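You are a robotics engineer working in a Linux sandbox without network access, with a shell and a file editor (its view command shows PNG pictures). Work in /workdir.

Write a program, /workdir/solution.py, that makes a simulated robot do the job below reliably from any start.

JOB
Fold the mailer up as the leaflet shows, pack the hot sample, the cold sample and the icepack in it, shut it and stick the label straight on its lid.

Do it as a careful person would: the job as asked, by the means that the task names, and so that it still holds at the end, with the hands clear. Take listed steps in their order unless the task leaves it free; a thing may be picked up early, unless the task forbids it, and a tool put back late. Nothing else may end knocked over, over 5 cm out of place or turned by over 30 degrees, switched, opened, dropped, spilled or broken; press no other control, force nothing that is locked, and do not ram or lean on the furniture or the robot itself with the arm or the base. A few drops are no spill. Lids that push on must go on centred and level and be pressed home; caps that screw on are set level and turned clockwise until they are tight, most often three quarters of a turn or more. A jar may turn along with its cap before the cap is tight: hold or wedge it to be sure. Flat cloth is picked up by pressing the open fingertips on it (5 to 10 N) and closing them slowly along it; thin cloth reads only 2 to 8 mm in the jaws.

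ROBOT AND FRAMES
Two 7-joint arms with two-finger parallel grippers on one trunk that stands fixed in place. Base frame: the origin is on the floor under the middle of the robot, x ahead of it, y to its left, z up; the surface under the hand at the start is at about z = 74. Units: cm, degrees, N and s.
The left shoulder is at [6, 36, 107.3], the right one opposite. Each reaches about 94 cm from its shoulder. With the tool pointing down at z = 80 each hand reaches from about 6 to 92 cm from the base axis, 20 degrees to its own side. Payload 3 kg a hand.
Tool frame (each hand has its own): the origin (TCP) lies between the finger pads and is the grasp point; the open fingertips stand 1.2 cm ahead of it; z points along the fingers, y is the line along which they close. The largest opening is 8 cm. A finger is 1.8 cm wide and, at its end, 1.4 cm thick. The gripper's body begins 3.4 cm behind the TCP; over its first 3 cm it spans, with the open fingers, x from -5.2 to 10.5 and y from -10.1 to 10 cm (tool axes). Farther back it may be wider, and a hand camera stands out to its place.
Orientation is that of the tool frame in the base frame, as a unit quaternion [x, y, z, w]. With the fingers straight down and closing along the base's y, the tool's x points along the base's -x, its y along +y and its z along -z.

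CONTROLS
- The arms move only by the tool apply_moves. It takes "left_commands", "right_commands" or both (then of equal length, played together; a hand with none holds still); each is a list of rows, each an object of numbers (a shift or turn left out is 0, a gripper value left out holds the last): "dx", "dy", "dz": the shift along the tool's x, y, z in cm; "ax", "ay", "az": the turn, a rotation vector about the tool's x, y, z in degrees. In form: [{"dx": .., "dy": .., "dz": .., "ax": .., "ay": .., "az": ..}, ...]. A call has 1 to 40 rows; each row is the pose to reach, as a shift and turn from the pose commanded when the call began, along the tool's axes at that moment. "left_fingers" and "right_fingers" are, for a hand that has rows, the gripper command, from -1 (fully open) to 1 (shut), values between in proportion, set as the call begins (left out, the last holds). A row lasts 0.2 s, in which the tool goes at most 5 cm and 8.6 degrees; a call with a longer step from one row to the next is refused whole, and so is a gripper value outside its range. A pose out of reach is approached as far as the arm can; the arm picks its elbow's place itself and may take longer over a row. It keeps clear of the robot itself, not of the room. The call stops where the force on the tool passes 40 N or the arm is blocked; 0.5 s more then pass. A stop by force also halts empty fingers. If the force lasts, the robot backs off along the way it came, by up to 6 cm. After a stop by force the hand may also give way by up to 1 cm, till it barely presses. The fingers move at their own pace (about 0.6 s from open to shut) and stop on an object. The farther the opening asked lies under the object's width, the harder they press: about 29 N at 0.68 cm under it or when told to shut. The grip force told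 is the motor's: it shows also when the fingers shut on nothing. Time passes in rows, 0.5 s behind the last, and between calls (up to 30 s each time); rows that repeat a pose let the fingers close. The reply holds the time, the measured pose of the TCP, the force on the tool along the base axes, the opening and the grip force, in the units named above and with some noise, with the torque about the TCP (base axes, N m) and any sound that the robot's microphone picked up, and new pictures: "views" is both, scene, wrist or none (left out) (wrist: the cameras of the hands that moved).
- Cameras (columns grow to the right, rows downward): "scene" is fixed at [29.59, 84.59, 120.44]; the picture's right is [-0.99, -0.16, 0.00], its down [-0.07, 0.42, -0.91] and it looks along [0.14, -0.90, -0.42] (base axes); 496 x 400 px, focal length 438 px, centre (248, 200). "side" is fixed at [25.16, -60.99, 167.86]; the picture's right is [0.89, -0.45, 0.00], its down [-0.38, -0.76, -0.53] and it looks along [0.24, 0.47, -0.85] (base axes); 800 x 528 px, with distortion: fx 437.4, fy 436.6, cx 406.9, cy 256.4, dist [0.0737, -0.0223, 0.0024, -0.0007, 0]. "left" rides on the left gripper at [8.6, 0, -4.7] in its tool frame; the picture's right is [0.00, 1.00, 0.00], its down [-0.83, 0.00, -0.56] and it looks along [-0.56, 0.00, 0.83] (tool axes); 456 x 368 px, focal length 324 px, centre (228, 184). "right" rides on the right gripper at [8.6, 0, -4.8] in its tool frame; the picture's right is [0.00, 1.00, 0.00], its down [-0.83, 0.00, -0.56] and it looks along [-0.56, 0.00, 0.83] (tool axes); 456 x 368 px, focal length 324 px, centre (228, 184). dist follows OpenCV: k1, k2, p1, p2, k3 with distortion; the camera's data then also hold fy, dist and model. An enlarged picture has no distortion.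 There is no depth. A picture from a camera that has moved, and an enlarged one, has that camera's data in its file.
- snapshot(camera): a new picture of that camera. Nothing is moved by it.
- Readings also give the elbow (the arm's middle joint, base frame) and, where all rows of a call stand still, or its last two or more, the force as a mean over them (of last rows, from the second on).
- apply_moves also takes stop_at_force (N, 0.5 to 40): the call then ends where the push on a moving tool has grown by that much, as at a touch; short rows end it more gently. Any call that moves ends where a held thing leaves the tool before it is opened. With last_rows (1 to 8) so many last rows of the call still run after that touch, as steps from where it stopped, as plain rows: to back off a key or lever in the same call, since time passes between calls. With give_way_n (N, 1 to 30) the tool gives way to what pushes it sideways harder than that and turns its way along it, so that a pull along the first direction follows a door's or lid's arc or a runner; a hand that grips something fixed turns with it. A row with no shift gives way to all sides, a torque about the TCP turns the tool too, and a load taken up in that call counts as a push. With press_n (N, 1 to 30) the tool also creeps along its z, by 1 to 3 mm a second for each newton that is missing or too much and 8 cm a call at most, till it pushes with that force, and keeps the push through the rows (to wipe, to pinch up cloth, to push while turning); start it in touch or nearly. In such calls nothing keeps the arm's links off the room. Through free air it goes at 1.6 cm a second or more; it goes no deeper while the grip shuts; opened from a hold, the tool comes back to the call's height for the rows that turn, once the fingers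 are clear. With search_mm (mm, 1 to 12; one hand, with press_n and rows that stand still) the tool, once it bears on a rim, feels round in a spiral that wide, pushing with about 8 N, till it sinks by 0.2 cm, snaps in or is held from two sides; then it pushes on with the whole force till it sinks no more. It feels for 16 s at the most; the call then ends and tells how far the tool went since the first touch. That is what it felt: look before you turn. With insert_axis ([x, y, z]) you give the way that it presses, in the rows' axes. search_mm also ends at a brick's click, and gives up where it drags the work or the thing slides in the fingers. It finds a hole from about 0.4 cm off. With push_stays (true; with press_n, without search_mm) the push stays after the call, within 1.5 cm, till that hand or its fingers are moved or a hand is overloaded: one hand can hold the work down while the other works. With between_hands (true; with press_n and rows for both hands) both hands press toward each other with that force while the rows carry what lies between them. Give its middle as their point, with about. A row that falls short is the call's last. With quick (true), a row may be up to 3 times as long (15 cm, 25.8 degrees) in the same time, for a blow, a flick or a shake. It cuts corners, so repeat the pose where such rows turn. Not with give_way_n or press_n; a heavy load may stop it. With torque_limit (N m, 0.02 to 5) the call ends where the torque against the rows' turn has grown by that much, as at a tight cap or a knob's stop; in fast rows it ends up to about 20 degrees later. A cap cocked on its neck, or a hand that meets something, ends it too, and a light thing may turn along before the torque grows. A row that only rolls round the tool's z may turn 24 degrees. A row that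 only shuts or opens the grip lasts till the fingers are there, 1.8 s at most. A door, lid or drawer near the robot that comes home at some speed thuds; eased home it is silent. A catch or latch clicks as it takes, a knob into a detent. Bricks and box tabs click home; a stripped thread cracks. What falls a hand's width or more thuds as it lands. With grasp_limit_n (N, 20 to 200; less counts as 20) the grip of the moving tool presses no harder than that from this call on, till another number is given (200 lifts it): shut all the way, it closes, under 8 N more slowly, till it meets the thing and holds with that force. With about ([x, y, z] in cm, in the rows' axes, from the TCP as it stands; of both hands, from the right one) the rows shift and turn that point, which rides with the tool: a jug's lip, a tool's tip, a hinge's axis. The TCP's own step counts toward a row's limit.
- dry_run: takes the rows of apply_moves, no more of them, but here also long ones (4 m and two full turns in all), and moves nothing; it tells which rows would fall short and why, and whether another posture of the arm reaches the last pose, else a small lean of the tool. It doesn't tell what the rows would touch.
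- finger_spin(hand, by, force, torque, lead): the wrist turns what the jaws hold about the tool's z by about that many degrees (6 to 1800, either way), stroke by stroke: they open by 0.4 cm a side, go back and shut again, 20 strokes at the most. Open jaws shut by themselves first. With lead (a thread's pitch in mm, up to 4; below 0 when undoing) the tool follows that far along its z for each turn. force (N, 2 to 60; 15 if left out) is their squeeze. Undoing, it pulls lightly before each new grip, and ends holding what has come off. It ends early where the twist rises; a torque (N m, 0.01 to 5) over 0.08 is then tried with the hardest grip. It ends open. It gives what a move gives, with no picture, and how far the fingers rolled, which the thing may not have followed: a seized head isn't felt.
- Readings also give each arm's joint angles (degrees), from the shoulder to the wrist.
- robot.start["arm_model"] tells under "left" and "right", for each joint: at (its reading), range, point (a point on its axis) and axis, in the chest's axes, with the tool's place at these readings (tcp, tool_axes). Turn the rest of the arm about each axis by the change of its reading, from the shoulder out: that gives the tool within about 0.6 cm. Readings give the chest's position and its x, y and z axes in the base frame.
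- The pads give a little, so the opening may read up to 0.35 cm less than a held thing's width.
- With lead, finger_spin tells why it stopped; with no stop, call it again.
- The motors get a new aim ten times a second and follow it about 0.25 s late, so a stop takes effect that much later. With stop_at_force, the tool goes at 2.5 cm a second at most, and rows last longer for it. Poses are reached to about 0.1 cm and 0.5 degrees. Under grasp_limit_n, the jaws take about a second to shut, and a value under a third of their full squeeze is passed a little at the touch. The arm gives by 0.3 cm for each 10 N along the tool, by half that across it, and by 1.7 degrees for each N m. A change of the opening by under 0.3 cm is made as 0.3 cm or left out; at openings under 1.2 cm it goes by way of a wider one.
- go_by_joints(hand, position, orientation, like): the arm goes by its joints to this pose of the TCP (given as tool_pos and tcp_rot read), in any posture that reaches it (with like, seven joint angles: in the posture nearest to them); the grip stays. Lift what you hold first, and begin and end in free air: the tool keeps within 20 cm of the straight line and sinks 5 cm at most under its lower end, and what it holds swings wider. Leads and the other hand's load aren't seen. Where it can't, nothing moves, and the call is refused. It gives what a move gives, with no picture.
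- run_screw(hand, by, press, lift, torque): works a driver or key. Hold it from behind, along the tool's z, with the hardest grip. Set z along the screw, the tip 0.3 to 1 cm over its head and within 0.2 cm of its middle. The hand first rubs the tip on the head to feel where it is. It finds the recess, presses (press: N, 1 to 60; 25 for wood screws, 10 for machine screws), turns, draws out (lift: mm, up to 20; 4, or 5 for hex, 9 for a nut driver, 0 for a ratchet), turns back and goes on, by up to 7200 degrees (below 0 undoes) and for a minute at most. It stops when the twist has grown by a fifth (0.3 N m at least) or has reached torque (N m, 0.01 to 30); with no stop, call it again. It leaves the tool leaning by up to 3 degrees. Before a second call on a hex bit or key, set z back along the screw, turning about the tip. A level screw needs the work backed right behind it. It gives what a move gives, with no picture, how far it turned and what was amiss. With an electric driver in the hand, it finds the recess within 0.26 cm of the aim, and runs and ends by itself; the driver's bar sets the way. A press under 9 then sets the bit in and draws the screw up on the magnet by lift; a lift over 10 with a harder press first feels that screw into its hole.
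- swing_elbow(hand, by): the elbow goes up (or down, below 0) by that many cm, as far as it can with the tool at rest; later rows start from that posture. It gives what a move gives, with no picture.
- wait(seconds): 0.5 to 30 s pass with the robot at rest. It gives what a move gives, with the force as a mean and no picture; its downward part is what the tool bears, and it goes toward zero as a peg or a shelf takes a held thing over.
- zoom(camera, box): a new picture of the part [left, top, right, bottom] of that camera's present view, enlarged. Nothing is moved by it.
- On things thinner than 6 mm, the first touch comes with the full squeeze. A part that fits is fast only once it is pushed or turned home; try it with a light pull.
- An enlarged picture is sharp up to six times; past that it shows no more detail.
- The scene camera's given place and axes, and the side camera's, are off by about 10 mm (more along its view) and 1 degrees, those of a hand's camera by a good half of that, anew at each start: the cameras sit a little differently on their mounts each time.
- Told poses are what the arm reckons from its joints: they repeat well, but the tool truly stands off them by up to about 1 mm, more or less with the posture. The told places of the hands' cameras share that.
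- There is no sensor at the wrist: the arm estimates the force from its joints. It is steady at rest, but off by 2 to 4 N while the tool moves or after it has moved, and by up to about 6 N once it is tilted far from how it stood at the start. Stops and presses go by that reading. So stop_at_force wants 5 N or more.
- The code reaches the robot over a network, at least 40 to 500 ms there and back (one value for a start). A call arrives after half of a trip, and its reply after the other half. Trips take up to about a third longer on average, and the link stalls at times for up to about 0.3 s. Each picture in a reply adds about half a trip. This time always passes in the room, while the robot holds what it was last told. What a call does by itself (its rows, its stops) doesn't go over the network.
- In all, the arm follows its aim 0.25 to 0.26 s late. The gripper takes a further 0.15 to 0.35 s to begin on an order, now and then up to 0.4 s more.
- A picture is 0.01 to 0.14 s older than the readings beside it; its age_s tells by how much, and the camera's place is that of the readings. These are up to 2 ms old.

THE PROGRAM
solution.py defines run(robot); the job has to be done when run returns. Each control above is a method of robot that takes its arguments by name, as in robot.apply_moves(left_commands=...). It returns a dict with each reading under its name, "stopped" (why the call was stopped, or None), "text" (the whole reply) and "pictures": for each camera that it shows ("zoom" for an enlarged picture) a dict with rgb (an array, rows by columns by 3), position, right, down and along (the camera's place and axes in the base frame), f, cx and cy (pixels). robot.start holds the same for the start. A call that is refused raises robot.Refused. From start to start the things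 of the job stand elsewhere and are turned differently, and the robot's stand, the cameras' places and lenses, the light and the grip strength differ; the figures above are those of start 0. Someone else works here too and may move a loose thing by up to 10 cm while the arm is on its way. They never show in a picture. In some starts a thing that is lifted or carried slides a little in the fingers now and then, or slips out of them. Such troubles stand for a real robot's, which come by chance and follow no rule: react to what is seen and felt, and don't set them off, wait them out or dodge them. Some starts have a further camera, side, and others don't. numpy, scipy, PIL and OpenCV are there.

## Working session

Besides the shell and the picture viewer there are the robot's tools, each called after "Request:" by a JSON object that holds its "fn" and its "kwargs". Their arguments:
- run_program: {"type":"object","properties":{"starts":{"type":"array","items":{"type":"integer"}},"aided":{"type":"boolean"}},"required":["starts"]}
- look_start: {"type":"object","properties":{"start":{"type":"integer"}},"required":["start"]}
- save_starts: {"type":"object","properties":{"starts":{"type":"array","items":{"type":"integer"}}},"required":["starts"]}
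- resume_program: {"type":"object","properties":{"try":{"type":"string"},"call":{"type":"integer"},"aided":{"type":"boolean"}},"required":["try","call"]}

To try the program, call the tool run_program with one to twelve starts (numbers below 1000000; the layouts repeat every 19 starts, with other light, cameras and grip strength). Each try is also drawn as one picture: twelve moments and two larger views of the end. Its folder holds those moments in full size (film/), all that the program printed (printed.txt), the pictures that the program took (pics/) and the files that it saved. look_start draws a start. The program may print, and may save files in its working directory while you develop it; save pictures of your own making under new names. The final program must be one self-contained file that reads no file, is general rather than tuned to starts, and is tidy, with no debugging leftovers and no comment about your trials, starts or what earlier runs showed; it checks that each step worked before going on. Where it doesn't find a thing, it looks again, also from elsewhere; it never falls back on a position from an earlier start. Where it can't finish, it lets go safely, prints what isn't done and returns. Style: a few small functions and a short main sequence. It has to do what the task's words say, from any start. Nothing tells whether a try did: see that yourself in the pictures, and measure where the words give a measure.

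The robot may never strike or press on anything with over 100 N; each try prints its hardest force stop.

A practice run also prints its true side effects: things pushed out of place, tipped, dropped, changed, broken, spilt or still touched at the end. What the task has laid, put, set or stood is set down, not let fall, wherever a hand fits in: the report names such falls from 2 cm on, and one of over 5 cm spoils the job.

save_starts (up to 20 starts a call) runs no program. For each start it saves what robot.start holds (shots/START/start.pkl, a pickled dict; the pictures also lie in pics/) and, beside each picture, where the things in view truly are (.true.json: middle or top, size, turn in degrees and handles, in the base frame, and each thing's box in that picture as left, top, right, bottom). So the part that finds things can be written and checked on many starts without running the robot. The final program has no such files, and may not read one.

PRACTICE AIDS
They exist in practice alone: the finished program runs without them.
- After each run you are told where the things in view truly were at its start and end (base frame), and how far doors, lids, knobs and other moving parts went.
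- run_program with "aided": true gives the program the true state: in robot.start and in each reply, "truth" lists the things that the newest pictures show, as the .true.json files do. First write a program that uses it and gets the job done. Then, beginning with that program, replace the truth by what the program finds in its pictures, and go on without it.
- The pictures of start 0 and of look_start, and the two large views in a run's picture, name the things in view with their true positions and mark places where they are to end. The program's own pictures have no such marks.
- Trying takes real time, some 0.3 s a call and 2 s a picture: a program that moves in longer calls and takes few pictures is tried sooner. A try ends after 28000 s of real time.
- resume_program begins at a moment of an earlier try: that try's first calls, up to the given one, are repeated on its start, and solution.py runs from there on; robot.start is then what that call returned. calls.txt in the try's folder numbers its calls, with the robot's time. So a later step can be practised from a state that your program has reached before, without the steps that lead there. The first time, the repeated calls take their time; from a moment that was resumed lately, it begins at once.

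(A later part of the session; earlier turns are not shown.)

```bash
cd /workdir; cat dev/src/p1.py dev/src/p2.py
```

```text
"""Fold the mailer, pack the two samples and the icepack, shut it and stick the label on its lid.

Lengths are in cm, angles in degrees. A side is +1 (left) or -1 (right), for the hands and for the mailer's halves.
The mailer's frame lies under the middle of its floor: u points from the front wall to the lid, v to the left, w up.
"""
import re

import cv2
import numpy as np
from scipy.ndimage import distance_transform_edt, gaussian_filter, map_coordinates
from scipy.optimize import least_squares
from scipy.spatial.transform import Rotation

LEFT, RIGHT = 1, -1
HAND = {LEFT: "left", RIGHT: "right"}
X, Y, UP = np.eye(3)
TABLE = 74.0
TRIES = 4

# The mailer: card thickness, height of the creases in it, half sizes of the floor, height of the walls.
CARD, CREASE, FRONT, FLANK, WALL = 0.28, 0.14, 5.9, 10.3, 6.3
LID, LID_TOP = 11.5, 6.5
HALF_BLANK = [(-12.2, 1.05), (-12.2, 9.98), (-12, 9.98), (-11.8, 13), (-10.38, 15.5), (-6.03, 15.42), (-6.03, 16.62),
              (-5.65, 16.62), (-5.33, 23.48), (5.33, 23.48), (5.65, 16.62), (6.03, 16.62), (6.03, 15.42),
              (10.38, 15.5), (11.8, 13), (12, 9.98), (12.35, 9.2), (12.97, 10.98), (14.12, 12.36), (15.58, 13.54),
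              (17.3, 14.6), (21.12, 14.6), (23.02, 9.2), (23.75, 9.2), (23.75, 8.75), (27.63, 8.75), (28.76, 8.1),
              (29.35, 6.96)]
BLANK = np.array(HALF_BLANK + [(u, -v) for u, v in HALF_BLANK[::-1]])

# The gripper: how far the tips stand ahead of the tool point, and a finger's half width and thickness.
TIP, FINGER_X, FINGER_Y = 1.2, 0.875, 1.4
SHUT, OPEN = 0.0, 8.0

# Arm postures with the elbow high, for the camera turned to the robot, outwards, and for reaching in from the side.
PLAIN = [25, -15, 0, 150, 0, 40, 25]
CAMERA_OUT = [24, -4, -8, 149, 0, 35, -73]
SIDEWAYS = [41, 15, -25, 139, 86, 53, 36]


class Trouble(Exception):
    """A step has gone wrong."""


class Missed(Trouble):
    """A step has gone wrong in such a way that it can be begun again."""


# ---------------------------------------------------------------------------------------------------------- geometry

def rotation(axis, angle):
    return Rotation.from_rotvec(np.radians(angle) * np.asarray(axis)).as_matrix()


def ray(angle):
    return np.array([np.cos(np.radians(angle)), np.sin(np.radians(angle))])


def rectangle(u0, u1, v0, v1):
    return np.array([(u0, v0), (u0, v1), (u1, v1), (u1, v0)], float)


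class Frame:
    """A place with three axes u, v, w: that of a thing, a camera or a tool."""

    def __init__(self, origin, axes):
        self.origin, self.axes = np.asarray(origin, float), axes
        self.u, self.v, self.w = axes.T
        self.x, self.y = self.origin[:2]
        self.heading = np.degrees(np.arctan2(self.u[1], self.u[0]))

    def at(self, u, v, w):
        return self.origin + self.axes @ (u, v, w)

    def spread(self, points):
        """Points (u, v) of this frame's plane, in the base frame."""
        return self.origin + points @ self.axes[:, :2].T

    def local(self, point):
        return (point - self.origin) @ self.axes

    def shifted(self, u=0.0, v=0.0, w=0.0):
        return Frame(self.at(u, v, w), self.axes)

    def moved(self, offset):
        return Frame(self.origin + offset, self.axes)

    def turned(self, axis, angle, pivot):
        turn = rotation(axis, angle)
        return Frame(pivot + turn @ (self.origin - pivot), turn @ self.axes)

    def way_to(self, other):
        """The shift and the rotation vector that lead to the other frame, in this frame's axes."""
        return self.local(other.origin), Rotation.from_matrix(self.axes.T @ other.axes).as_rotvec(degrees=True)

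    def apart(self, other):
        return [np.linalg.norm(part) for part in self.way_to(other)]

    def towards(self, other, share):
        shift, turn = self.way_to(other)
        return Frame(self.at(*share * shift), self.axes @ rotation(turn, share))

    def tool(self, side, yaw=0.0, out=0.0, back=0.0):
        """Axes of a tool pointing down, its camera turned outwards by yaw, leaning outwards and back."""
        down = np.column_stack([-self.u, self.v, -self.w])
        return rotation(self.v, -back) @ rotation(self.u, -side * out) @ rotation(self.w, -side * yaw) @ down


def lying(x, y, heading=0.0, z=TABLE):
    return Frame((x, y, z), rotation(UP, heading))


def touching(point, axes, spot=(0, 0, TIP)):
    """The tool pose that brings a spot of the tool to a point."""
    return Frame(point - axes @ spot, axes)


def viewing(side, target, distance, yaw=0.0, tilt=0.0):
    """The tool pose from which its camera looks at a target, tilted from straight down."""
    axes = lying(0, 0).tool(side, yaw) @ rotation(Y, 34 - tilt)
    return touching(np.asarray(target), axes, (8.6 - 0.56 * distance, 0, -4.7 + 0.83 * distance))


# -------------------------------------------------------------------------------------------------------------- arms

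class Arms:
    """Moves both hands along tool poses given in the base frame."""

    def __init__(self, robot):
        self.robot, self.reading, self.clicks = robot, robot.start, 0
        self.aim = {side: self.pose(side) for side in HAND}
        self.mount = {side: np.zeros(6) for side in HAND}

    def pose(self, side):
        turn = Rotation.from_quat(self.reading[HAND[side] + "_tcp_rot"])
        return Frame(self.reading[HAND[side] + "_tool_pos"], turn.as_matrix())

    def opening(self, side):
        return self.reading[HAND[side] + "_opening"]

    def look(self, *sides):
        return [View(self.robot.snapshot(camera=HAND[side])["pictures"][HAND[side]], self.mount[side])
                for side in sides]

    def rows(self, paths, step, turn, least):
        """Cut the hands' paths into common rows of at most the given step and turn."""
        rows, last = [], self.aim
        for i in range(max(map(len, paths.values()))):
            goal = {side: path[min(i, len(path) - 1)] for side, path in paths.items()}
            ways = np.array([last[side].apart(goal[side]) for side in goal])
            count = max(least, int(np.ceil((ways / (step, turn)).max())))
            rows += [{side: last[side].towards(goal[side], (k + 1) / count) for side in goal} for k in range(count)]
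            last = goal
        return rows

    def send(self, rows, grips, **options):
        """Play the rows; returns why they were cut short, if they were."""
        orders = {HAND[side] + "_fingers": 1 - width / 4 for side, width in grips.items()}
        for side in rows[0]:
            ways = [np.concatenate(self.aim[side].way_to(row[side])).tolist() for row in rows]
            orders[HAND[side] + "_commands"] = [dict(zip(("dx", "dy", "dz", "ax", "ay", "az"), way)) for way in ways]
        return self.note(self.robot.apply_moves(**orders, **options), rows[-1])

    def note(self, reading, aims):
        self.reading = reading
        self.clicks += "".join(re.findall("heard.*", reading["text"])).count("click")
        cut = reading["stopped"] or ("a pose was out of reach" if "out of reach" in reading["text"] else None)
        self.aim.update({side: self.pose(side) for side in HAND} if cut else aims)
        return cut

    def move(self, paths, grips=None, step=4.8, turn=8.3, rows=1, slip=None):
        """Lead hands along their paths together. If a thing leaves the fingers, raise slip, or without one go on."""
        plan = self.rows(paths, step, turn, rows)
        while plan:
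            resting = dict(self.aim)
            cut = self.send(plan[:40], {side: float(width) for side, width in (grips or {}).items()})
            if not cut:
                plan = plan[40:]
            elif "held thing" not in cut:
                raise Trouble(cut)
            elif slip:
                raise slip("it slipped from the fingers")
            else:
                left = plan[int(re.search(r"row (\d+)|$", cut)[1] or 0):] or plan[-1:]
                plan = self.rows({side: [row.get(side, resting[side]) for row in left] for side in HAND}, 4, 8, 1)

    def go(self, side, *poses, grip=None, **options):
        self.move({side: poses}, None if grip is None else {side: grip}, **options)

    def both(self, path, grip=None, **options):
        grips = None if grip is None else dict.fromkeys(HAND, grip)
        self.move({side: path(side) for side in HAND}, grips, **options)

    def grip(self, width, *sides):
        self.move({side: [self.aim[side]] for side in sides}, dict.fromkeys(sides, width), rows=4)

    def pinch(self, *sides, failure=Trouble):
        """Shut the fingers and make sure that one sheet of card is between them."""
        self.grip(SHUT, *sides)
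        if not all(0.15 < self.opening(side) < 0.6 for side in sides):
            raise failure("the fingers did not get hold of the card")

    def regroup(self, side, pose, posture):
        """Go to a pose in free air, in a posture that leaves the joints room for what follows."""
        reading = self.robot.go_by_joints(hand=HAND[side], position=pose.origin.tolist(), like=posture,
                                          orientation=Rotation.from_matrix(pose.axes).as_quat().tolist())
        cut = self.note(reading, {side: pose})
        if cut:
            raise Trouble(cut)

    def withdraw(self):
        """Set down what the left hand may be carrying, let go of everything and lift both hands clear."""
        if self.opening(LEFT) > 3 and self.reading["left_gripper_force"] > 10:
            down = self.aim[LEFT].moved((TABLE + 2.3 - self.aim[LEFT].origin[2]) * UP)
            self.send(self.rows({LEFT: [down]}, 0.5, 8, 1)[:40], {}, stop_at_force=6)

        def way_out(side):
            back = self.aim[side].shifted(w=-3)
            return [self.aim[side]] * 2 + [back, back.moved(max(0, TABLE + 14 - back.origin[2]) * UP)]
        self.move({side: way_out(side) for side in HAND}, {side: min(self.opening(side) + 1.5, OPEN) for side in HAND})


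# ------------------------------------------------------------------------------------------------------------ vision

def excess(rgb, more, less):
    return (rgb[..., more] - rgb[..., less]) / (rgb.sum(-1) + 30)


def wood(rgb):
    return excess(rgb, 0, 2) > 0.05


def card(rgb):
    return excess(rgb, 2, 0) > 0.12


def red(rgb):
    return excess(rgb, 0, 1) > 0.12


def blue(rgb):
    return (excess(rgb, 2, 1) > 0.07) & (rgb[..., 2] > 110)


def teal(rgb):
    return (excess(rgb, 1, 0) > 0.09) & (excess(rgb, 2, 1) < 0.05)


def white(rgb):
    return (abs(excess(rgb, 2, 0)) < 0.06) & (rgb.min(-1) > 120)


class Thing:
    """What is known of a thing beforehand: coloured patches on its top, the height of that top, and its width."""

    def __init__(self, name, colour, patches, top, width=None):
        self.name, self.colour, self.patches, self.top, self.width = name, colour, patches, top, width


BAND_AND_CAP = [rectangle(-3.35, 1.65, 0.25, 1.6), rectangle(2.4, 4.0, -0.8, 0.8)]
MAILER = Thing("mailer", card, [BLANK], TABLE + CARD)
HOT = Thing("hot sample", red, BAND_AND_CAP, TABLE + 2.05, 4.0)
COLD = Thing("cold sample", blue, BAND_AND_CAP, TABLE + 2.05, 4.0)
ICEPACK = Thing("icepack", teal, [rectangle(-4.1, 4.1, -2.2, 2.2)], TABLE + 1.6, 4.4)
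LABEL = Thing("label", white, [rectangle(-5, 5, -3, 3)], TABLE + 7.5)


class View:
    """A hand camera's picture, with the correction (shift and turn) of that camera's mount."""

    def __init__(self, picture, mount):
        self.picture, self.mount = picture, mount
        self.rgb = gaussian_filter(np.asarray(picture["rgb"], np.float32), (0.7, 0.7, 0))

    def camera(self):
        told = Frame(self.picture["position"], np.column_stack([self.picture[k] for k in ("right", "down", "along")]))
        return Frame(told.at(*self.mount[:3]), told.axes @ rotation(self.mount[3:], 1))

    def project(self, points):
        seen = self.camera().local(points)
        centre = np.array([self.picture["cx"], self.picture["cy"]]) - 0.5
        return centre + self.picture["f"] * seen[..., :2] / np.maximum(seen[..., 2:], 0.01)

    def read(self, pixels):
        """The colours at these pixels; not a number outside the picture."""
        where = [pixels[..., 1], pixels[..., 0]]
        return np.stack([map_coordinates(self.rgb[..., c], where, order=1, cval=np.nan) for c in range(3)], -1)


def votes(views, colour, points):
    """For each point, from 1 where all views that show it see this colour there, to -1 where none does."""
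    seen = np.array([view.read(view.project(points)) for view in views])
    shown = np.isfinite(seen[..., 0]).sum(0)
    return ((2 * colour(seen).sum(0) - shown) / np.maximum(shown, 1)).astype(np.float32)


def grid(xs, ys, z):
    return np.stack(np.broadcast_arrays(xs[:, None], ys[None, :], z), -1)


def stencil(patch, heading, cell, radius):
    """Weights that add up to 1/2 on the patch and to -1/2 on a rim around it."""
    corners = radius + lying(0, 0, heading).spread(patch)[:, 1::-1] / cell
    inside = cv2.fillPoly(np.zeros((2 * radius + 1,) * 2, np.uint8), [np.int32(16 * corners)], 1, shift=4)
    rim = cv2.dilate(inside, np.ones((3, 3), np.uint8), iterations=radius // 10) - inside
    return (inside / inside.sum() - rim / rim.sum()).astype(np.float32) / 2


def find(views, thing, near, reach, turn=180.0, top=None):
    """Where a thing's patches fit the pictures best, and how well (1 is perfect)."""
    size = 1.2 * np.linalg.norm(np.vstack(thing.patches), axis=1).max()
    top = top or thing.top
    for radius, notch in ((30, 5), (100, 1)):
        cell = size / radius
        span = cell * np.arange(-(int(reach / cell) + radius), int(reach / cell) + radius + 1)
        seen, fits = votes(views, thing.colour, grid(near.x + span, near.y + span, top)), []
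        seen = cv2.morphologyEx(seen, cv2.MORPH_CLOSE, np.ones((3, 3)), iterations=round(0.2 / cell))
        for heading in near.heading + notch * np.arange(-(turn // notch), turn // notch + 1):
            match = np.prod([cv2.matchTemplate(seen, stencil(patch, heading, cell, radius), cv2.TM_CCORR).clip(0)
                             for patch in thing.patches], 0) ** (1 / len(thing.patches))
            i, j = np.unravel_index(match.argmax(), match.shape)
            fits.append((match[i, j], near.x + span[i + radius], near.y + span[j + radius], heading))
        quality, *place = max(fits)
        near, reach, turn = lying(*place, top), 3 * cell, notch
    return near, quality


def along(outline, gap=0.6):
    """Points along the edges of a closed outline that runs clockwise, and its outward normals there."""
    points, normals = [], []
    for a, b in zip(outline, np.roll(outline, -1, 0)):
        length = np.linalg.norm(b - a)
        for share in np.linspace(0.4 / length, 1 - 0.4 / length, int(length / gap) if length > 1.2 else 0):
            points.append(a + share * (b - a))
            normals.append((a[1] - b[1], b[0] - a[0]) / length)
    return np.array(points), np.array(normals)


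def card_edges(view, points, normals, reach):
    """Where card gives way to wood near these points: which were found, their pixels, the normals in the picture."""
    pixels = view.project(points)
    tangent = view.project(points + 0.1 * np.cross(normals, UP)) - pixels
    across = tangent[:, ::-1] * (1, -1) / np.linalg.norm(tangent, axis=1)[:, None]
    across *= np.sign((across * (view.project(points + 0.1 * normals) - pixels)).sum(1))[:, None]
    steps = np.arange(-reach - 3, reach + 3.01, 0.5)
    line = view.read(pixels[:, None] + steps[:, None] * across[:, None])
    tint = line[..., 2] - line[..., 0]
    drop = np.nan_to_num(tint[:, 4:-8] - tint[:, 8:-4]) * card(line[:, :-12]) * wood(line[:, 12:])
    best = drop.argmax(1).clip(1, drop.shape[1] - 2)
    before, peak, after = (drop[np.arange(len(best)), best + k] for k in (-1, 0, 1))
    found = (peak > 20) & (peak >= before) & (peak >= after)
    shift = steps[best + 6] + 0.25 * (before - after) / np.minimum(before - 2 * peak + after, -1e-6)
    return found, pixels + shift[:, None] * across, across


def silhouette(view, box, edge, height):
    """Points and normals of an edge as the camera sees it: the top of walls that face away, else their foot."""
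    points, normals = box.spread(edge[0]), box.spread(edge[1]) - box.origin
    facing = ((view.camera().origin - points) * normals).sum(1) > 0
    return points + np.where(facing, CREASE, height)[:, None] * UP, normals


def fit_edge(views, box, edge, height, reaches, mounts=()):
    """Fit the mailer's place, and any given camera mounts, to its edge; also tells the least share that a view saw."""
    def placed(x):
        for i, mount in enumerate(mounts):
            mount[:] = x[3 + 6 * i:9 + 6 * i]
        return [silhouette(view, lying(*x[:3]), edge, height) for view in views]

    def misfit(x):
        gaps = [((view.project(points) - pixels) * across).sum(1)[found]
                for view, (points, _), (found, pixels, across) in zip(views, placed(x), seen)]
        return np.concatenate(gaps + [1.2 * x[3:], 0.05 * (x[:3] - start[:3])])

    x = start = np.concatenate([(box.x, box.y, box.heading), *mounts])
    for reach in reaches:
        seen = [card_edges(view, *shape, reach) for view, shape in zip(views, placed(x))]
        x = least_squares(misfit, x, loss="cauchy", f_scale=0.15 * reach).x
    shown = [np.isfinite(view.read(view.project(points))[:, 0]).sum() for view, (points, _) in zip(views, placed(x))]
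    return lying(*x[:3]), min(found.sum() / max(count, 10) for (found, _, _), count in zip(seen, shown))
```

```bash
cd /workdir; cat dev/src/p3.py; sed -n 1,260p dev/src/p4.py
```

```text
# ------------------------------------------------------------------------------------------------- room on the table

HAND_PLAN = np.array([(-5.2, -2), (-5.2, 2), (-3, 10.2), (3, 10.2), (11, 2), (11, -2), (3, -10.2), (-3, -10.2)])


class Room:
    """The table's near edge, and how far each spot on the table is from what stands there besides the mailer."""
    CELL, CORNER = 0.25, np.array([5, -60])

    def __init__(self, views, blank):
        xs, ys = np.arange(self.CORNER[0], 100, self.CELL), np.arange(self.CORNER[1], 60, self.CELL)
        bare = votes(views, wood, grid(xs, ys, TABLE))
        begins = (bare[4:] - bare[:-4] > 1.5)[:, abs(ys) < 35]
        if begins.any(0).mean() < 0.3:
            raise Missed("the table's edge was not seen")
        self.edge = np.median(xs[begins.argmax(0) + 3][begins.any(0)])
        taken = np.uint8((bare == -1) & (xs > self.edge + 1)[:, None])
        cv2.fillPoly(taken, [np.int32((blank.spread(BLANK)[:, :2] - self.CORNER)[:, ::-1] / self.CELL + 0.5)], 0)
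        taken = cv2.morphologyEx(taken, cv2.MORPH_OPEN, np.ones((9, 9)))
        self.free = self.CELL * (distance_transform_edt(1 - taken) - distance_transform_edt(taken))

    def crowding(self, places, outline, margin=1.5):
        """For places (x, y, heading): by how much the outline there comes nearer to other things than the margin."""
        u, v = np.vstack([outline, along(outline, 1.0)[0]]).T
        x, y, heading = np.moveaxis(np.asarray(places, float), -1, 0)[..., None]
        cos, sin = ray(heading)
        cells = [(x + cos * u - sin * v - self.CORNER[0]) / self.CELL, (y + sin * u + cos * v - self.CORNER[1]) / self.CELL]
        return (margin - map_coordinates(self.free, cells, order=1, mode="nearest").min(-1)).clip(0)

    def lane(self, *needs):
        """The y, as near the robot's middle as may be, at which each outline has room at its x."""
        ys = np.arange(-12, 6.1, 0.5)
        crowded = sum(self.crowding([(x, y, 0) for y in ys], outline) ** 2 for x, outline in needs)
        return ys[(crowded + 0.05 * abs(ys)).argmin()]

    def route(self, start, goal):
        """Places by which the flat blank gets from start to goal, with a bend that keeps it off other things."""
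        start, goal = np.array(start), np.array(goal)
        bends = np.array([(start + goal) / 2 + (dx, dy, turn * (goal - start)[2]) for dx in range(-8, 9, 2)
                          for dy in range(-10, 11, 2) for turn in (-0.5, -0.25, 0, 0.25, 0.5)])
        routes = np.concatenate([np.linspace(start, bends, 7, axis=1)[:, 1:], np.linspace(bends, goal, 7, axis=1)[:, 1:]], 1)
        lengths = sum(np.linalg.norm((bends - end) * (1, 1, 0.3), axis=1) for end in (start, goal))
        return routes[((self.crowding(routes, BLANK) ** 2).sum(1) + 0.2 * lengths).argmin()]

    def hand_yaw(self, side, spots):
        """The turn of an upright hand, camera outwards if it may be, with which it has room all along these spots."""
        yaws = np.arange(85, -66, -10)
        places = [[(*spot[:2], 180 - side * yaw) for spot in spots] for yaw in yaws]
        return yaws[(self.crowding(places, HAND_PLAN).max(1) - 0.002 * yaws).argmin()]


class Job:
    """What the steps share: the arms, the room on the table, the mailer's place and the number of the attempt."""

    def __init__(self, robot):
        self.arms, self.room, self.box, self.attempt = Arms(robot), None, None, 0


# -------------------------------------------------------------------------------------------------- finding the things

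BOX_EDGE = along(rectangle(-6.04, 6.04, -10.44, 10.44))
BOX_FRONT = tuple(part[BOX_EDGE[0][:, 0] < 4] for part in BOX_EDGE)


def slanted_views(arms, blank):
    arms.both(lambda side: [viewing(side, blank.at(6, 0, 0) + 5 * side * Y, 44, 85, 32)], OPEN)
    return arms.look(LEFT, RIGHT)


def survey(job):
    """Find the flat blank, true up the hand cameras on its outline and map the table."""
    arms, x = job.arms, (47, 54, 42, 50)[job.attempt]
    arms.mount = {side: np.zeros(6) for side in HAND}
    arms.both(lambda side: [viewing(side, (x, 20 * side, TABLE), 56, 0, 10)], OPEN)
    views = arms.look(LEFT, RIGHT)
    blank, quality = find(views, MAILER, lying(x, 0), 35)
    if quality < 0.6:
        raise Missed("the flat mailer was not found")
    views += slanted_views(arms, blank)
    job.box, seen = fit_edge(views, blank, along(BLANK), CARD, (20, 10, 4, 3), list(arms.mount.values()))
    if seen < 0.4:
        raise Missed("the mailer's outline does not fit the pictures")
    job.room = Room(views, job.box)


def locate_blank(job):
    views = slanted_views(job.arms, job.box)
    job.box, seen = fit_edge(views, find(views, MAILER, job.box, 20)[0], along(BLANK), CARD, (10, 4, 3))
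    if seen < 0.4:
        raise Missed("the flat mailer was not found")


def confirm_blank(job):
    """With the hands about to touch it, see that the blank still lies where it was."""
    points, normals = along(BLANK)
    views = job.arms.look(LEFT, RIGHT)
    card_outside = votes(views, card, job.box.spread(points + 0.7 * normals)) > 0
    wood_inside = votes(views, wood, job.box.spread(points - 0.7 * normals)) > 0
    if card_outside.sum() + wood_inside.sum() > 12:
        raise Missed("the mailer has been moved")


def watching(box, side, yaw=65):
    """A pose from which a hand keeps the upright box in sight and is out of the other's way."""
    return viewing(side, box.at(0, 0, 3), 46, yaw, 46)


def locate_box(job, *sides):
    """Update the upright box's place from the watching hands' pictures."""
    for yaw in (50, 80, 65):
        box, seen = fit_edge(job.arms.look(*sides), job.box, BOX_FRONT, LID_TOP, (60, 60, 20, 6, 3))
        if seen > 0.4:
            job.box = box
            return
        job.arms.move({side: [watching(job.box, side, yaw)] for side in sides})
    raise Trouble("the box was not seen")


def search(arms, side, thing, spots, least):
    """Look for a thing from above one spot after another."""
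    for x, y in spots:
        arms.go(side, viewing(side, (x, y, thing.top), 36, 0, 5), grip=OPEN)
        place, quality = find(arms.look(side), thing, lying(x, y), 24)
        if quality > least:
            return place
    raise Trouble(f"the {thing.name} was not found")


# ------------------------------------------------------------------------------------------------ front and back wall

FOLDING_PLAN = np.array([(-12, -33), (-12, 15), (-6, 23.6), (6, 23.6), (12, 15), (15, -33)])
ROLLING_PLAN = np.array([(4, -24), (4, 23.6), (7, 23.6), (30, 14), (38, -24)])
PACKING_PLAN = np.array([(-10, -24), (-10, 19), (8, 19), (16, 14), (16, -24)])


def stations(room):
    """Where the box is while its walls are creased, its right and left ears are folded, and its sides are rolled."""
    xs = room.edge + 9.2, max(38, room.edge + 9.2), max(42, room.edge + 9.2), max(31.6, room.edge - 3.4)
    y = room.lane(*zip(xs, (BLANK, FOLDING_PLAN, BLANK, ROLLING_PLAN)))
    return [lying(x, y) for x in xs]


def shove(job, goal):
    """Slide the blank with a shut gripper standing in each notch between back ear and wing."""
    arms, box = job.arms, job.box
    route = [lying(*place) for place in job.room.route((box.x, box.y, box.heading), (goal.x + 1.5, goal.y, 0))]
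    yaw = {side: job.room.hand_yaw(side, [place.at(13.3, 14.35 * side, 0) for place in [box] + route]) for side in HAND}

    def peg(place, side, height=0.05):
        return touching(place.at(13.3, 14.35 * side, height), goal.tool(side, yaw[side]))

    arms.both(lambda side: [peg(box, side, 14)], SHUT)
    arms.both(lambda side: [peg(box, side, 1.0)])
    confirm_blank(job)
    arms.both(lambda side: [peg(box, side)], step=0.25)
    arms.both(lambda side: [peg(place, side) for place in route + [goal.shifted(-0.6), goal]], step=1.2, turn=3)
    arms.both(lambda side: [peg(goal, side, 14)])
    job.box = goal


def square_up(job):
    """Bring the blank square to the table's edge, with the front wall jutting out over it."""
    goal = stations(job.room)[0]
    if job.attempt:
        locate_blank(job)
    for _ in range(TRIES):
        shift, turn = goal.apart(job.box)
        if shift < 1.3 and turn < 4:
            return
        shove(job, goal)
        locate_blank(job)
    raise Trouble("the blank would not slide into place")


def on_tuck(box, height, u=26.5, v=-7):
    return touching(box.at(u, v, height), box.tool(RIGHT, 90, 23), (FINGER_X, 0, TIP))


def pinch_front_wall(job):
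    """The right hand holds the tuck flap down; the left lifts the front wall by its edge and pinches it."""
    arms, box = job.arms, job.box

    def under_edge(u, height, lean):
        return touching(box.at(u, 7, height), box.tool(LEFT, 90, 0, lean), (0, -OPEN / 2, -0.4))

    arms.move({RIGHT: [on_tuck(box, 12), on_tuck(box, 0.9)],
               LEFT: [Frame(box.at(-8, 7, 12), box.tool(LEFT, 90)), under_edge(-13.3, 3, 17)]}, {RIGHT: SHUT, LEFT: OPEN})
    confirm_blank(job)
    arms.go(RIGHT, on_tuck(box, -0.2), on_tuck(box, -0.2), step=0.2)
    arms.go(LEFT, under_edge(-12.7, 0, 17), step=1)
    arms.go(LEFT, under_edge(-12.1, 0, 17), under_edge(-11.9, 0.6, 22), under_edge(-11.7, 1.6, 31),
            under_edge(-11.4, 3.4, 44), step=0.3, turn=3)
    arms.pinch(LEFT, failure=Missed)


def on_front_wall(box, crease, floor, fold):
    """The left hand's pinch, with the floor raised by an angle about its back crease, and the front wall folded."""
    u, w = np.array(crease) + 2 * FRONT * ray(180 - floor) + 3.65 * ray(180 - floor - fold)
    return Frame(box.at(u, 7, w), box.tool(LEFT, 90, 0, 90 - floor - fold))


def raise_walls(job):
    """Swing the floor over onto the lid to crease the back wall, and set it down with the front wall upright."""
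    square_up(job)
    pinch_front_wall(job)
    arms, box = job.arms, job.box

    def swung(angle):
        lift = np.interp(angle, [0, 15, 100, 130], [0, 3, 3, 0])
        crease = (FRONT + WALL + np.interp(angle, [120, 150], [0, -2.5]), CREASE) + WALL * ray(180 - lift)
        return on_front_wall(box, crease, angle + lift, np.interp(angle, [0, 30, 60, 100, 140], [36, 30, 20, 8, 0]))

    def lowered(angle):
        return on_front_wall(box, (FRONT, 0.24), angle, np.interp(angle, [0, 30, 80], [90, 50, 14]))

    arms.go(LEFT, *map(swung, range(15, 111, 5)), slip=Trouble)
    arms.go(RIGHT, on_tuck(box, 2), on_tuck(box, 9, v=-12), on_tuck(box, 16, 20, -28))
    arms.go(LEFT, *map(swung, (115, 120, 125, 128, 131, 134, 136, 138, 140, 141, 142, 143, 144, 144)), slip=Trouble)
    arms.go(LEFT, *map(swung, range(139, 79, -5)), *map(lowered, range(80, -1, -5)), slip=Trouble)


# -------------------------------------------------------------------------------------------------------------- ears

def holding(box, side, fold=90.0, press=0.0):
    """The pinch on the front wall by which a hand holds the box, pressing it down by so much."""
    pose = Frame(box.at(-FRONT, 6.6 * side, 5.0), box.tool(side, 90, 30))
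    return pose.turned(box.v, fold - 90, box.at(-FRONT, 0, CREASE)).moved(-press * UP)


def carry(job, goal):
    """Move the box in the left hand's first pinch, and press it onto the table."""
    def pinch(box, height):
        return on_front_wall(box, (FRONT, 0.24 + height), 0, 90)

    job.arms.go(LEFT, pinch(job.box, 0.7), pinch(goal, 0.7), pinch(goal, 0.1), step=1.5, turn=3, slip=Trouble)
    job.arms.go(LEFT, pinch(goal, -0.25), step=0.2)
    job.box = goal


def hand_over(arms, box, side, fold=90.0):
    """Pinch the front wall with this hand, then let go with the other."""
    pose = holding(box, side, fold)
    arms.go(side, pose.shifted(w=-4.2), grip=2.5)
    arms.go(side, pose.shifted(w=-1.5), step=2)
    arms.go(side, pose, step=0.3)
    arms.pinch(side)
    arms.go(-side, *[arms.aim[-side]] * 4, arms.aim[-side].shifted(w=-4.2), grip=2.5)


def park(arms, box, side):
    pose = arms.aim[side]
    arms.go(side, pose.moved(max(0, TABLE + 11 - pose.origin[2]) * UP), Frame(box.at(3, 25 * side, 18), pose.axes))


def fold_back_ear(arms, box, side):
    """Sweep the ear of the leaning back wall inwards with one finger."""
    up_wall, off_wall = ray(64), ray(154)

    def sweep(angle, gap=0.0):
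        (cos, sin), early = ray(angle), np.interp(angle, [25, 80], [1, 0])
        u = FRONT + 4.1 * sin * off_wall[0] + 2.8 * up_wall[0] + gap
        axes = rotation(box.v, 15 * early) @ box.tool(side, max(90 - angle, 0)) @ rotation(Y, -27 * early)
        return touching(box.at(u, side * (9.98 + 4.1 * cos), 2.6 + 0.5 * early), axes, (0, FINGER_Y * side, TIP))

    start = sweep(0, 1.3)
    arms.regroup(side, Frame(box.at(7, 24 * side, 18), box.tool(side, 90)), CAMERA_OUT)
    arms.go(side, start.shifted(w=-5).moved(3 * side * box.v + 3 * UP), start.shifted(w=-4), grip=3)
    arms.go(side, start, *map(sweep, np.arange(7.5, 136, 7.5)), step=1.5)
    arms.go(side, *map(sweep, (120, 105, 90, 80)), sweep(80).moved(6 * UP))


def fold_front_ear(arms, box, side):
    """Sweep the front wall's ear inwards with the shut fingers."""
    def sweep(angle, gap=0.0, up=0.0):
        cos, sin = ray(angle)
        off = FINGER_X * abs(cos) + 1.7 * abs(sin) + CARD / 2 + gap
        spot = box.at(-FRONT + 3.7 * sin - off * cos, side * (9.98 + 3.7 * cos + off * sin), 2.6 + up)
        return touching(spot, box.tool(side))

    arms.go(side, sweep(0, 1.2, 6), sweep(0, 1.2), *map(sweep, range(10, 151, 10)), grip=SHUT)
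    arms.go(side, *map(sweep, (120, 100, 80, 60)), sweep(60, up=7))
    park(arms, box, side)


def fold_right_ears(job):
    carry(job, stations(job.room)[1])
    fold_back_ear(job.arms, job.box, RIGHT)
    fold_front_ear(job.arms, job.box, RIGHT)


def fold_left_ears(job):
    carry(job, stations(job.room)[2])
    arms, box = job.arms, job.box
    arms.regroup(RIGHT, Frame(box.at(-2, -20, 18), box.tool(RIGHT, 90)), CAMERA_OUT)
    hand_over(arms, box, RIGHT)
    park(arms, box, LEFT)
    arms.go(RIGHT, holding(box, RIGHT, 90, 0.35), step=0.2)
    fold_back_ear(arms, box, LEFT)
    fold_front_ear(arms, box, LEFT)


# -------------------------------------------------------------------------------------------------------- side walls

def tipped(box, angle=87.0):
    """The box tipped about its floor's back crease, so that it lies on its back wall."""
    return box.turned(box.v, angle, box.at(FRONT, 0, CREASE))


def tipping(upright, on_back, angles):
    return [tipped(upright.towards(on_back, np.interp(angle, [10, 70], [0, 1])), angle) for angle in angles]


def lay_on_back(job):
    """Lay the box on its back wall, so that the side flaps stand free of the table."""
    arms, goal = job.arms, stations(job.room)[3]
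    arms.regroup(LEFT, Frame(job.box.at(-3, 25, 22), job.box.tool(LEFT)), PLAIN)
    boxes = tipping(job.box, goal.shifted(2), np.linspace(5, 87, 17))
    arms.go(RIGHT, *[holding(box, RIGHT, 91, 0.12) for box in boxes], step=2, slip=Trouble)
```

```bash
cd /workdir; sed -n 260,642p dev/src/p4.py
```

```text
    arms.go(RIGHT, *[holding(box, RIGHT, 91, 0.12) for box in boxes], step=2, slip=Trouble)
    arms.go(RIGHT, holding(boxes[-1], RIGHT, 92, 0.2), holding(tipped(goal), RIGHT, 92, 0.2), step=0.5, slip=Trouble)
    job.box = goal


def leaning(box, side, out, back):
    return rotation(box.u, -side * out) @ box.tool(side, 0, 0, back)


def against_flap(box, side, outer, top, inner, along_wall, u, back, out=0.0, gap=0.0):
    """One of the open fingers against the inner wall, with the side flap's three creases bent by these angles."""
    normal, axes = ray(outer + top + inner - 90), leaning(box, side, out, back)
    v, w = (6.32 * ray(outer) + 0.69 * ray(outer + top) + along_wall * ray(outer + top + inner)
            + (CARD / 2 + gap) * normal + (FLANK, CREASE))
    facing = np.clip(4 * (side * normal[0] * box.v + normal[1] * box.w) @ axes, -1, 1)
    spot = -FINGER_X * facing[0], -side * (3.8 + FINGER_Y / 2) - FINGER_Y / 2 * facing[1], TIP
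    return touching(box.at(u, side * v, w), axes, spot)


def astride_wall(box, side, shift, height, width, back, out):
    """The fingers astride the side wall, the outer one's pad on the wall's outside."""
    corner = FINGER_X * abs(ray(back)[1])
    spot = box.at(-0.5, side * (FLANK + shift + corner * abs(ray(out)[1])), height + corner * ray(out)[0] * (width > 2))
    return touching(spot, leaning(box, side, out, back), (0, side * width / 2, TIP))


def swing_flap_over(arms, box, side):
    """Fold the outer wall up against the ears and bend the inner wall over its top."""
    def bend(share):
        return against_flap(box, side, 90, 8 + 44 * share, 8, 3 + 1.5 * share, -3.8 + 2.8 * share, 70 - 40 * share, 52 * share)

    hold, box = box, box.shifted(w=0.15)
    start = against_flap(box, side, 0, 0, 0, 3, -3.8, 92, gap=2)
    arms.go(-side, holding(hold, -side, 84, 0.25), step=0.15, turn=2)
    arms.go(side, start.moved(12 * UP + 3 * side * box.v), start.moved(8 * UP), start, grip=7.6)
    arms.go(side, *[against_flap(box, side, a, min(a, 8), min(a, 8), 3, -3.8, 92) for a in range(0, 56, 5)], step=1)
    rising = [against_flap(box, side, a, 8, 8, 3, -3.8, np.interp(a, [55, 90], [92, 70])) for a in range(60, 91, 5)]
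    arms.move({side: rising, -side: [holding(hold, -side, 85, 0.45)]}, step=1)
    arms.go(side, *map(bend, np.linspace(0, 1, 9)[1:]), step=1.2)


def squeeze_flap_in(arms, box, side):
    """Close the fingers on the side wall bit by bit, which rolls the inner wall down into the box."""
    box = box.shifted(w=0.15)
    arms.go(side, astride_wall(box, side, -0.1, 2.9, 7.6, 30, 52), astride_wall(box, side, -0.1, 2.9, 7.6, 26, 40), rows=2)
    for shift, height, width, back, out in ((-0.1, 2.9, 6.6, 22, 33), (-0.1, 2.8, 5.7, 17, 24), (-0.1, 2.7, 4.7, 11, 14),
                                            (0.1, 2.5, 3.7, 5, 6), (0.1, 2.35, 2.8, 0, 4), (0.1, 2.3, 2.0, 0, 4)):
        arms.go(side, astride_wall(box, side, shift, height, width, back, out), grip=width, rows=2)


def lock_flap(arms, box, side):
    """Work the inner wall flat against the outer one, and rock it until its two tabs click into the floor."""
    def wall(back, out):
        return astride_wall(box, side, 0.14 + 0.012 * min(out, 0), 2.6, 1.0, back, out)

    clicks = arms.clicks
    arms.move({side: [astride_wall(box, side, 0.14, 2.5, 1.3, 0, 4)], -side: [holding(box, -side, 86, 0.6)]},
              {side: SHUT}, rows=5)
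    for _ in range(TRIES):
        for _ in range(3):
            arms.go(side, wall(6, 4), wall(-2, 4), wall(0, 4), rows=2)
            if arms.opening(side) < 1.0:
                break
        for out in (-5, -10, -14):
            arms.go(side, wall(0, out), rows=3)
        if arms.clicks >= clicks + 2:
            arms.go(side, astride_wall(box, side, 0.14, 2.5, 1.0, 0, -8), grip=3, rows=3)
            return arms.go(side, astride_wall(box, side, 0.14, 8.2, 1.0, 22, 0), rows=3)
    raise Trouble("the side wall's tabs did not click home")


def roll_side(arms, box, side):
    swing_flap_over(arms, box, side)
    squeeze_flap_in(arms, box, side)
    lock_flap(arms, box, side)


def roll_left_side(job):
    lay_on_back(job)
    roll_side(job.arms, tipped(job.box), LEFT)


def roll_right_side(job):
    arms, box = job.arms, tipped(job.box)
    arms.go(LEFT, holding(box, LEFT, 88).shifted(w=-6).moved(3 * box.v), grip=2.5)
    arms.go(RIGHT, holding(box, RIGHT, 89, 0.25))
    hand_over(arms, box, LEFT, 88)
    arms.go(RIGHT, arms.aim[RIGHT].moved(8 * UP - 6 * box.v))
    arms.regroup(RIGHT, Frame(job.box.at(8, -25, 24), job.box.tool(RIGHT)), PLAIN)
    roll_side(arms, box, RIGHT)


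def stand_up(job):
    arms, goal = job.arms, lying(46, job.room.lane((46, PACKING_PLAN)))
    arms.go(RIGHT, arms.aim[RIGHT].moved(10 * UP - 8 * job.box.v))
    arms.regroup(RIGHT, Frame(goal.at(-3, -27, 26), goal.tool(RIGHT)), PLAIN)
    boxes = tipping(goal, job.box, np.linspace(87, 0, 18))
    arms.go(LEFT, *[holding(box, LEFT, 89) for box in boxes], step=2, slip=Trouble)
    job.box = goal


# ----------------------------------------------------------------------------------------------------------- packing

def put_in(job, slot):
    """Lower what the left hand holds into the box, leaning the hand so that it clears the walls, and let go."""
    arms, box = job.arms, job.box

    def over(u, v, height):
        return touching(box.at(u, v, height), box.tool(LEFT, 0, -2 * slot, 6))

    arms.go(LEFT, over(-1.5, 15, 9.5), over(0, slot, 9.5), over(0, slot, 4), slip=Missed)
    arms.go(LEFT, over(0, slot, 2.0 + 0.11 * abs(slot)), step=0.5, slip=Missed)
    arms.go(LEFT, *[arms.aim[LEFT]] * 4, over(0, slot, 8.5), over(-1.5, 15, 8.5), over(-2, 26, 12),
            grip=arms.opening(LEFT) + 0.7)


def pack(job, thing, slot):
    arms, box = job.arms, job.box
    arms.go(RIGHT, watching(box, RIGHT), grip=OPEN)
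    item = search(arms, LEFT, thing, [(50, 33), (62, 42), (42, 42), (48, 14)], 0.5)

    def grasp(height):
        return touching(item.origin + (height - 0.9) * UP, lying(0, 0).tool(LEFT, (20 - item.heading) % 180 - 20))

    arms.go(LEFT, grasp(7), grip=6.2)
    item, quality = find(arms.look(LEFT), thing, item, 3, 20)
    if quality < 0.5:
        raise Missed(f"the {thing.name} has been moved")
    arms.go(LEFT, grasp(2.5))
    arms.go(LEFT, grasp(0), step=0.8)
    arms.grip(SHUT, LEFT)
    if abs(arms.opening(LEFT) - thing.width) > 0.5:
        raise Missed(f"the fingers did not get hold of the {thing.name}")
    beside = touching(box.at(-3, max(27, box.local(item.origin)[1] - 6), 9.5), box.tool(LEFT))
    arms.go(LEFT, grasp(5), beside, slip=Missed)
    locate_box(job, RIGHT)
    put_in(job, slot)


# --------------------------------------------------------------------------------------------------------------- lid

def lidded(box, angle):
    """The box's frame carried along with the lid, which is shut at angle 0 and upright at 90."""
    return box.turned(box.v, angle - 90, box.at(FRONT, 0, WALL + CREASE))


def crease_tuck(job):
    """The left hand holds the box; the right pinches the tuck flap and bends it while it leans the lid back."""
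    arms, box = job.arms, job.box

    def flap(lid_angle, bend, out=4.3):
        lid = lidded(box, lid_angle)
        crease = lid.at(FRONT, -3, WALL + CREASE + LID)
        return Frame(crease + out * lid.w, lid.tool(RIGHT, 90, 18)).turned(box.v, -bend, crease)

    arms.move({LEFT: [holding(box, LEFT, 90, 0.3)], RIGHT: [Frame(box.at(3, -14, 33), box.tool(RIGHT, 70, 10))]})
    arms.go(RIGHT, flap(90, 0, 10), flap(90, 0), grip=6)
    arms.pinch(RIGHT)
    arms.go(RIGHT, *[flap(min(90 + bend * 0.5625, 135), bend) for bend in [*range(8, 121, 8), 120]])
    arms.go(RIGHT, *[flap(135 - 10 * share, 120 - 50 * share) for share in np.linspace(0, 1, 7)[1:]])
    arms.go(RIGHT, flap(125, 70), flap(125, 70), flap(120, 65, 10), grip=5)
    arms.go(RIGHT, Frame(box.at(3, -27, 28), box.tool(RIGHT, 60, 10)))
    arms.go(LEFT, *[arms.aim[LEFT]] * 3, arms.aim[LEFT].shifted(w=-5), Frame(box.at(-5, 22, 16), box.tool(LEFT, 30)), grip=3)


def on_wing(lid, side, bend, out):
    crease = lid.at(FRONT, 9.2 * side, 13.0)
    return Frame(crease + out * side * lid.v, lid.tool(side, -90, 55)).turned(side * lid.w, bend, crease)


def astride_lid(lid, side, out, forward):
    """The fingertips' middle so far outside a wing's crease and so far in front of the lid."""
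    return touching(lid.at(FRONT - forward, side * (9.2 + out), 13.9), lid.tool(side, -90, 65), (FINGER_X, 0, TIP))


def behind_wing(lid, side, bend, gap=0.0):
    """The front finger against the outside of a wing that is bent by this angle."""
    (cos, sin), late = ray(bend), np.interp(bend, [80, 100], [0, 0.7])
    out, forward = (5.4 - late) * cos + CREASE * sin + gap, (5.4 - late) * sin - CREASE * cos - 3.15 + late
    return astride_lid(lid, side, out, forward)


def squeezing(lid, side, width, depth=3.3):
    return astride_lid(lid, side, -depth, width / 2 - CARD / 2)


def crease_wings(job):
    """Bend both wings forward by a pinch, then push them on until the fingers can squeeze them onto the lid."""
    arms = job.arms
    arms.both(lambda side: [watching(job.box, side)], OPEN)
    locate_box(job, LEFT, RIGHT)
    lid = lidded(job.box, 110)
    for side in HAND:
        arms.regroup(side, on_wing(lid, side, 0, 13), SIDEWAYS)
    arms.both(lambda side: [on_wing(lid, side, 0, 4)], 5, step=3)
    arms.pinch(LEFT, RIGHT)
    arms.both(lambda side: [on_wing(lid, side, bend, 4) for bend in np.linspace(0, 62, 10)[1:]])
    arms.both(lambda side: [on_wing(lid, side, 62, 4)] * 2 + [on_wing(lid, side, bend, 8) for bend in np.linspace(62, 10, 8)]
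              + [behind_wing(lid, side, 31, 1.5)], 4.9)
    arms.both(lambda side: [behind_wing(lid, side, bend) for bend in (31, *range(40, 121, 10))], step=1)
    for width, depth, grip in ((3.2, 3.0, 3.2), (2.0, 3.3, 2.0), (1.4, 3.3, 1.2), (0.8, 3.3, SHUT)):
        arms.both(lambda side: [squeezing(lid, side, width, depth)] * 3, grip)
    if not all(0.45 < arms.opening(side) < 1.0 for side in HAND):
        raise Trouble("the wings are not folded onto the lid")


def bring_lid_forward(arms, box):
    """Bend the lid's own crease so far that the lid stays a little forward of upright, and let the wings spring out."""
    angles = [*np.linspace(110, 58, 8)[1:], 58, 58, *np.linspace(58, 83, 4)[1:]]
    arms.both(lambda side: [squeezing(lidded(box, angle), side, 0.8) for angle in angles])
    arms.both(lambda side: [squeezing(lidded(box, 83), side, 3.6, depth) for depth in (3.1, 3.1, 2, 1, 0, -1.5, -3)], 3.6)


def on_lid(angle, distance=7.0):
    return (FRONT, WALL + CREASE) + distance * ray(180 - angle) + CARD / 2 * ray(90 - angle)


def on_flap(angle, bend):
    return (FRONT, WALL + CREASE) + LID * ray(180 - angle) + 3 * ray(180 - angle + bend) + CARD / 2 * ray(90 - angle + bend)


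def span(bend):
    return np.linalg.norm(on_lid(0) - on_flap(0, bend))


def tuck_in(arms, box):
    """With one finger on the lid and one on the tuck flap, bend the flap under, lead it inside and press the lid home."""
    def finger(side, spot, lean, width, out=0.0):
        axes = box.tool(side, -90, 65, lean)
        return touching(box.at(spot[0], side * (6.6 + out), spot[1]), axes, (-FINGER_X, -side * width / 2, TIP))

    def front(side, angle, bend, up=0.0, out=0.0):
        return finger(side, on_flap(angle, bend) + (0, up), -25, -span(66), out)

    def across(side, angle, bend):
        du, dw = on_lid(angle) - on_flap(angle, bend)
        return finger(side, on_lid(angle), np.degrees(np.arctan2(dw, du)), span(bend))

    arms.both(lambda side: [front(side, 83, 60, 2, 6), front(side, 83, 60, 2)], span(66))
    arms.both(lambda side: [front(side, 78, 60), front(side, 70, 63), front(side, 62, 66), across(side, 55, 66)], step=1)
    for angle, bend in ((54, 80), (53, 95), (52, 108), (51, 120)):
        arms.both(lambda side: [across(side, angle, bend)] * 2, span(bend))
    arms.both(lambda side: [across(side, angle, 120) for angle in (45, 40, 35, 30, 26, 22)])
    arms.both(lambda side: [finger(side, on_lid(19), 16, 5.5)] * 3, 5.5)
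    arms.both(lambda side: [finger(side, on_lid(17), 10, 7)] * 3, 7)
    arms.both(lambda side: [finger(side, on_lid(angle), 5, 7) for angle in (12, 8, 4, 2, 0, -2, -2)])
    arms.both(lambda side: [finger(side, on_lid(20), 5, 7), finger(side, on_lid(40), 0, 7, 10),
                            Frame(box.at(0, 24 * side, 22), box.tool(side, -60, 30))])


def check_shut(job, side):
    """Seen from one side, no card may show over the far side of the lid or in front of the box."""
    clear = [job.box.at(u, -9.2 * side, LID_TOP + 2) for u in range(-5, 5)] + [job.box.at(-7, v, 0) for v in range(-8, 9, 2)]
    if (votes(job.arms.look(side), card, np.array(clear)) > 0).sum() > 2:
        raise Trouble("the lid is not down in the box")


def shut_lid(job):
    bring_lid_forward(job.arms, job.box)
    tuck_in(job.arms, job.box)
    job.arms.move({LEFT: [watching(job.box, LEFT)], RIGHT: [Frame(job.box.at(0, -30, 28), job.box.tool(RIGHT))]})
    locate_box(job, LEFT)
    check_shut(job, LEFT)


# ------------------------------------------------------------------------------------------------------------- label

def lower_pad(label, u, height, width, lean):
    """The right hand's nearer finger, with the spot of its pad that meets the label's end at this place."""
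    return touching(label.at(u, 0, height), label.tool(RIGHT, 90, 0, lean), (0, width / 2, TIP - 1.5))


def label_end(label, free, angle, width=0.0, lean=42.0):
    """That pad at the label's near end, when so much of the label stands up from where it sticks by this angle."""
    cos, sin = ray(angle)
    return lower_pad(label, -5 + free - free * cos, free * sin, width, lean)


def peel_label(job):
    """Lift the label's overhanging end with one finger, pinch it and peel the label off the feeder."""
    arms = job.arms
    label = search(arms, RIGHT, LABEL, [(53, -41), (62, -46), (46, -32)], 0.7)
    label = lying(label.x, label.y, (label.heading + 90) % 180 - 90, LABEL.top)
    under = label_end(label, 3.3, -10, 4.4)
    arms.go(RIGHT, under.shifted(w=-5).moved(5 * UP), under.shifted(w=-4), grip=4.4)
    seen, quality = find(arms.look(RIGHT), LABEL, label, 2, 10)
    if quality < 0.5 or label.apart(seen)[0] > 1:
        raise Missed("the label has been moved")
    arms.go(RIGHT, under, step=1.5)
    arms.go(RIGHT, *[label_end(label, 3.3, angle, 4.4) for angle in (0, 10, 20)], step=0.3)
    for angle, width in ((30, 2.8), (40, 1.3), (48, SHUT)):
        arms.go(RIGHT, label_end(label, 3.3, angle, width), grip=width, rows=4)
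    arms.go(RIGHT, label_end(label, 11, 48), step=0.5)
    arms.go(RIGHT, label_end(label, 16, 48), step=1)
    left_behind = [label.at(u, v, 0) for u in range(-2, 3) for v in (-2.6, 2.6)]
    if (votes(arms.look(RIGHT), white, np.array(left_behind)) > 0).sum() > 4:
        raise Missed("the label did not come off the feeder")


def label_place(box):
    return box.shifted(0, -2, LID_TOP)


def stick_label(job):
    """Lay the label on from its far end, pin it with the upper finger and open the lower one off its glue."""
    arms = job.arms
    arms.go(RIGHT, label_end(label_place(job.box), 10, 52, lean=45).moved(6 * UP))
    locate_box(job, LEFT)
    label = label_place(job.box).shifted(-0.3)

    def pinning(height, width, lean):
        return touching(label.at(0, 0, height), label.tool(RIGHT, 90, 0, lean), (0, -width / 2, TIP))

    laying = [label_end(label, *way, lean=45) for way in ((10, 52), (10, 45), (10, 35), (7.6, 34), (4.5, 37))]
    arms.go(RIGHT, laying[0].moved(6 * UP), laying[0].moved(UP))
    arms.go(RIGHT, *laying, step=0.4)
    arms.go(RIGHT, lower_pad(label, -4.05, 2.7, 2, 40), lower_pad(label, -4.15, 2.6, 4.2, 30),
            lower_pad(label, -4.25, 2.3, 4.2, 15), lower_pad(label, -4.35, 2.0, 4.2, -3), grip=4.2)
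    arms.go(RIGHT, pinning(0.3, 4.2, -5), pinning(-0.35, 4.2, -6), pinning(-0.35, 4.2, -6), step=0.35)
    for width, lean in ((5.5, -5), (6.8, -4), (OPEN, -3)):
        arms.go(RIGHT, pinning(-0.35, width, lean), grip=width, rows=2)
    arms.go(RIGHT, pinning(4, OPEN, -3))


def press_label(job):
    """Press the label on along its length, take the hands away and see that it is straight."""
    arms, label = job.arms, label_place(job.box)

    def dab(u, height):
        return touching(label.at(u, 0, height), label.tool(RIGHT, 90))

    for u in (3.3, 0, -3.3):
        arms.go(RIGHT, dab(u, 2.5), dab(u, 0.7), grip=SHUT, rows=2)
        arms.go(RIGHT, dab(u, -0.25), dab(u, -0.25), dab(u, 0.7), step=0.25)
    arms.go(RIGHT, dab(-3.3, 10), watching(job.box, RIGHT), grip=OPEN)
    locate_box(job, LEFT, RIGHT)
    seen, quality = find(arms.look(LEFT, RIGHT), LABEL, label_place(job.box), 5, 30, TABLE + LID_TOP)
    if quality < 0.7 or label_place(job.box).apart(seen)[1] > 5:
        raise Trouble("the label does not lie straight on the lid")
    check_shut(job, LEFT)


# --------------------------------------------------------------------------------------------------------------- job

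STEPS = [
    ("find the mailer", survey),
    ("fold up the front and back walls", raise_walls),
    ("fold in the right ears", fold_right_ears),
    ("fold in the left ears", fold_left_ears),
    ("roll in the left side", roll_left_side),
    ("roll in the right side", roll_right_side),
    ("stand the box up", stand_up),
    ("crease the tuck flap", crease_tuck),
    ("pack the hot sample", lambda job: pack(job, HOT, -5.1)),
    ("pack the cold sample", lambda job: pack(job, COLD, 0)),
    ("pack the icepack", lambda job: pack(job, ICEPACK, 5.1)),
    ("crease the wings", crease_wings),
    ("shut the lid", shut_lid),
    ("peel off the label", peel_label),
    ("stick the label on", stick_label),
    ("press the label on", press_label),
]


def do(job, step):
    """Carry out a step, beginning it again after a miss."""
    for job.attempt in range(TRIES):
        try:
            return step(job)
        except Missed:
            if job.attempt == TRIES - 1:
                raise
            job.arms.withdraw()


def run(robot):
    job = Job(robot)
    for done, (name, step) in enumerate(STEPS):
        try:
            do(job, step)
        except (Trouble, robot.Refused) as trouble:
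            print(f"Could not {name}: {trouble}. Not done: {', '.join(name for name, _ in STEPS[done:])}.")
            return job.arms.withdraw()
```

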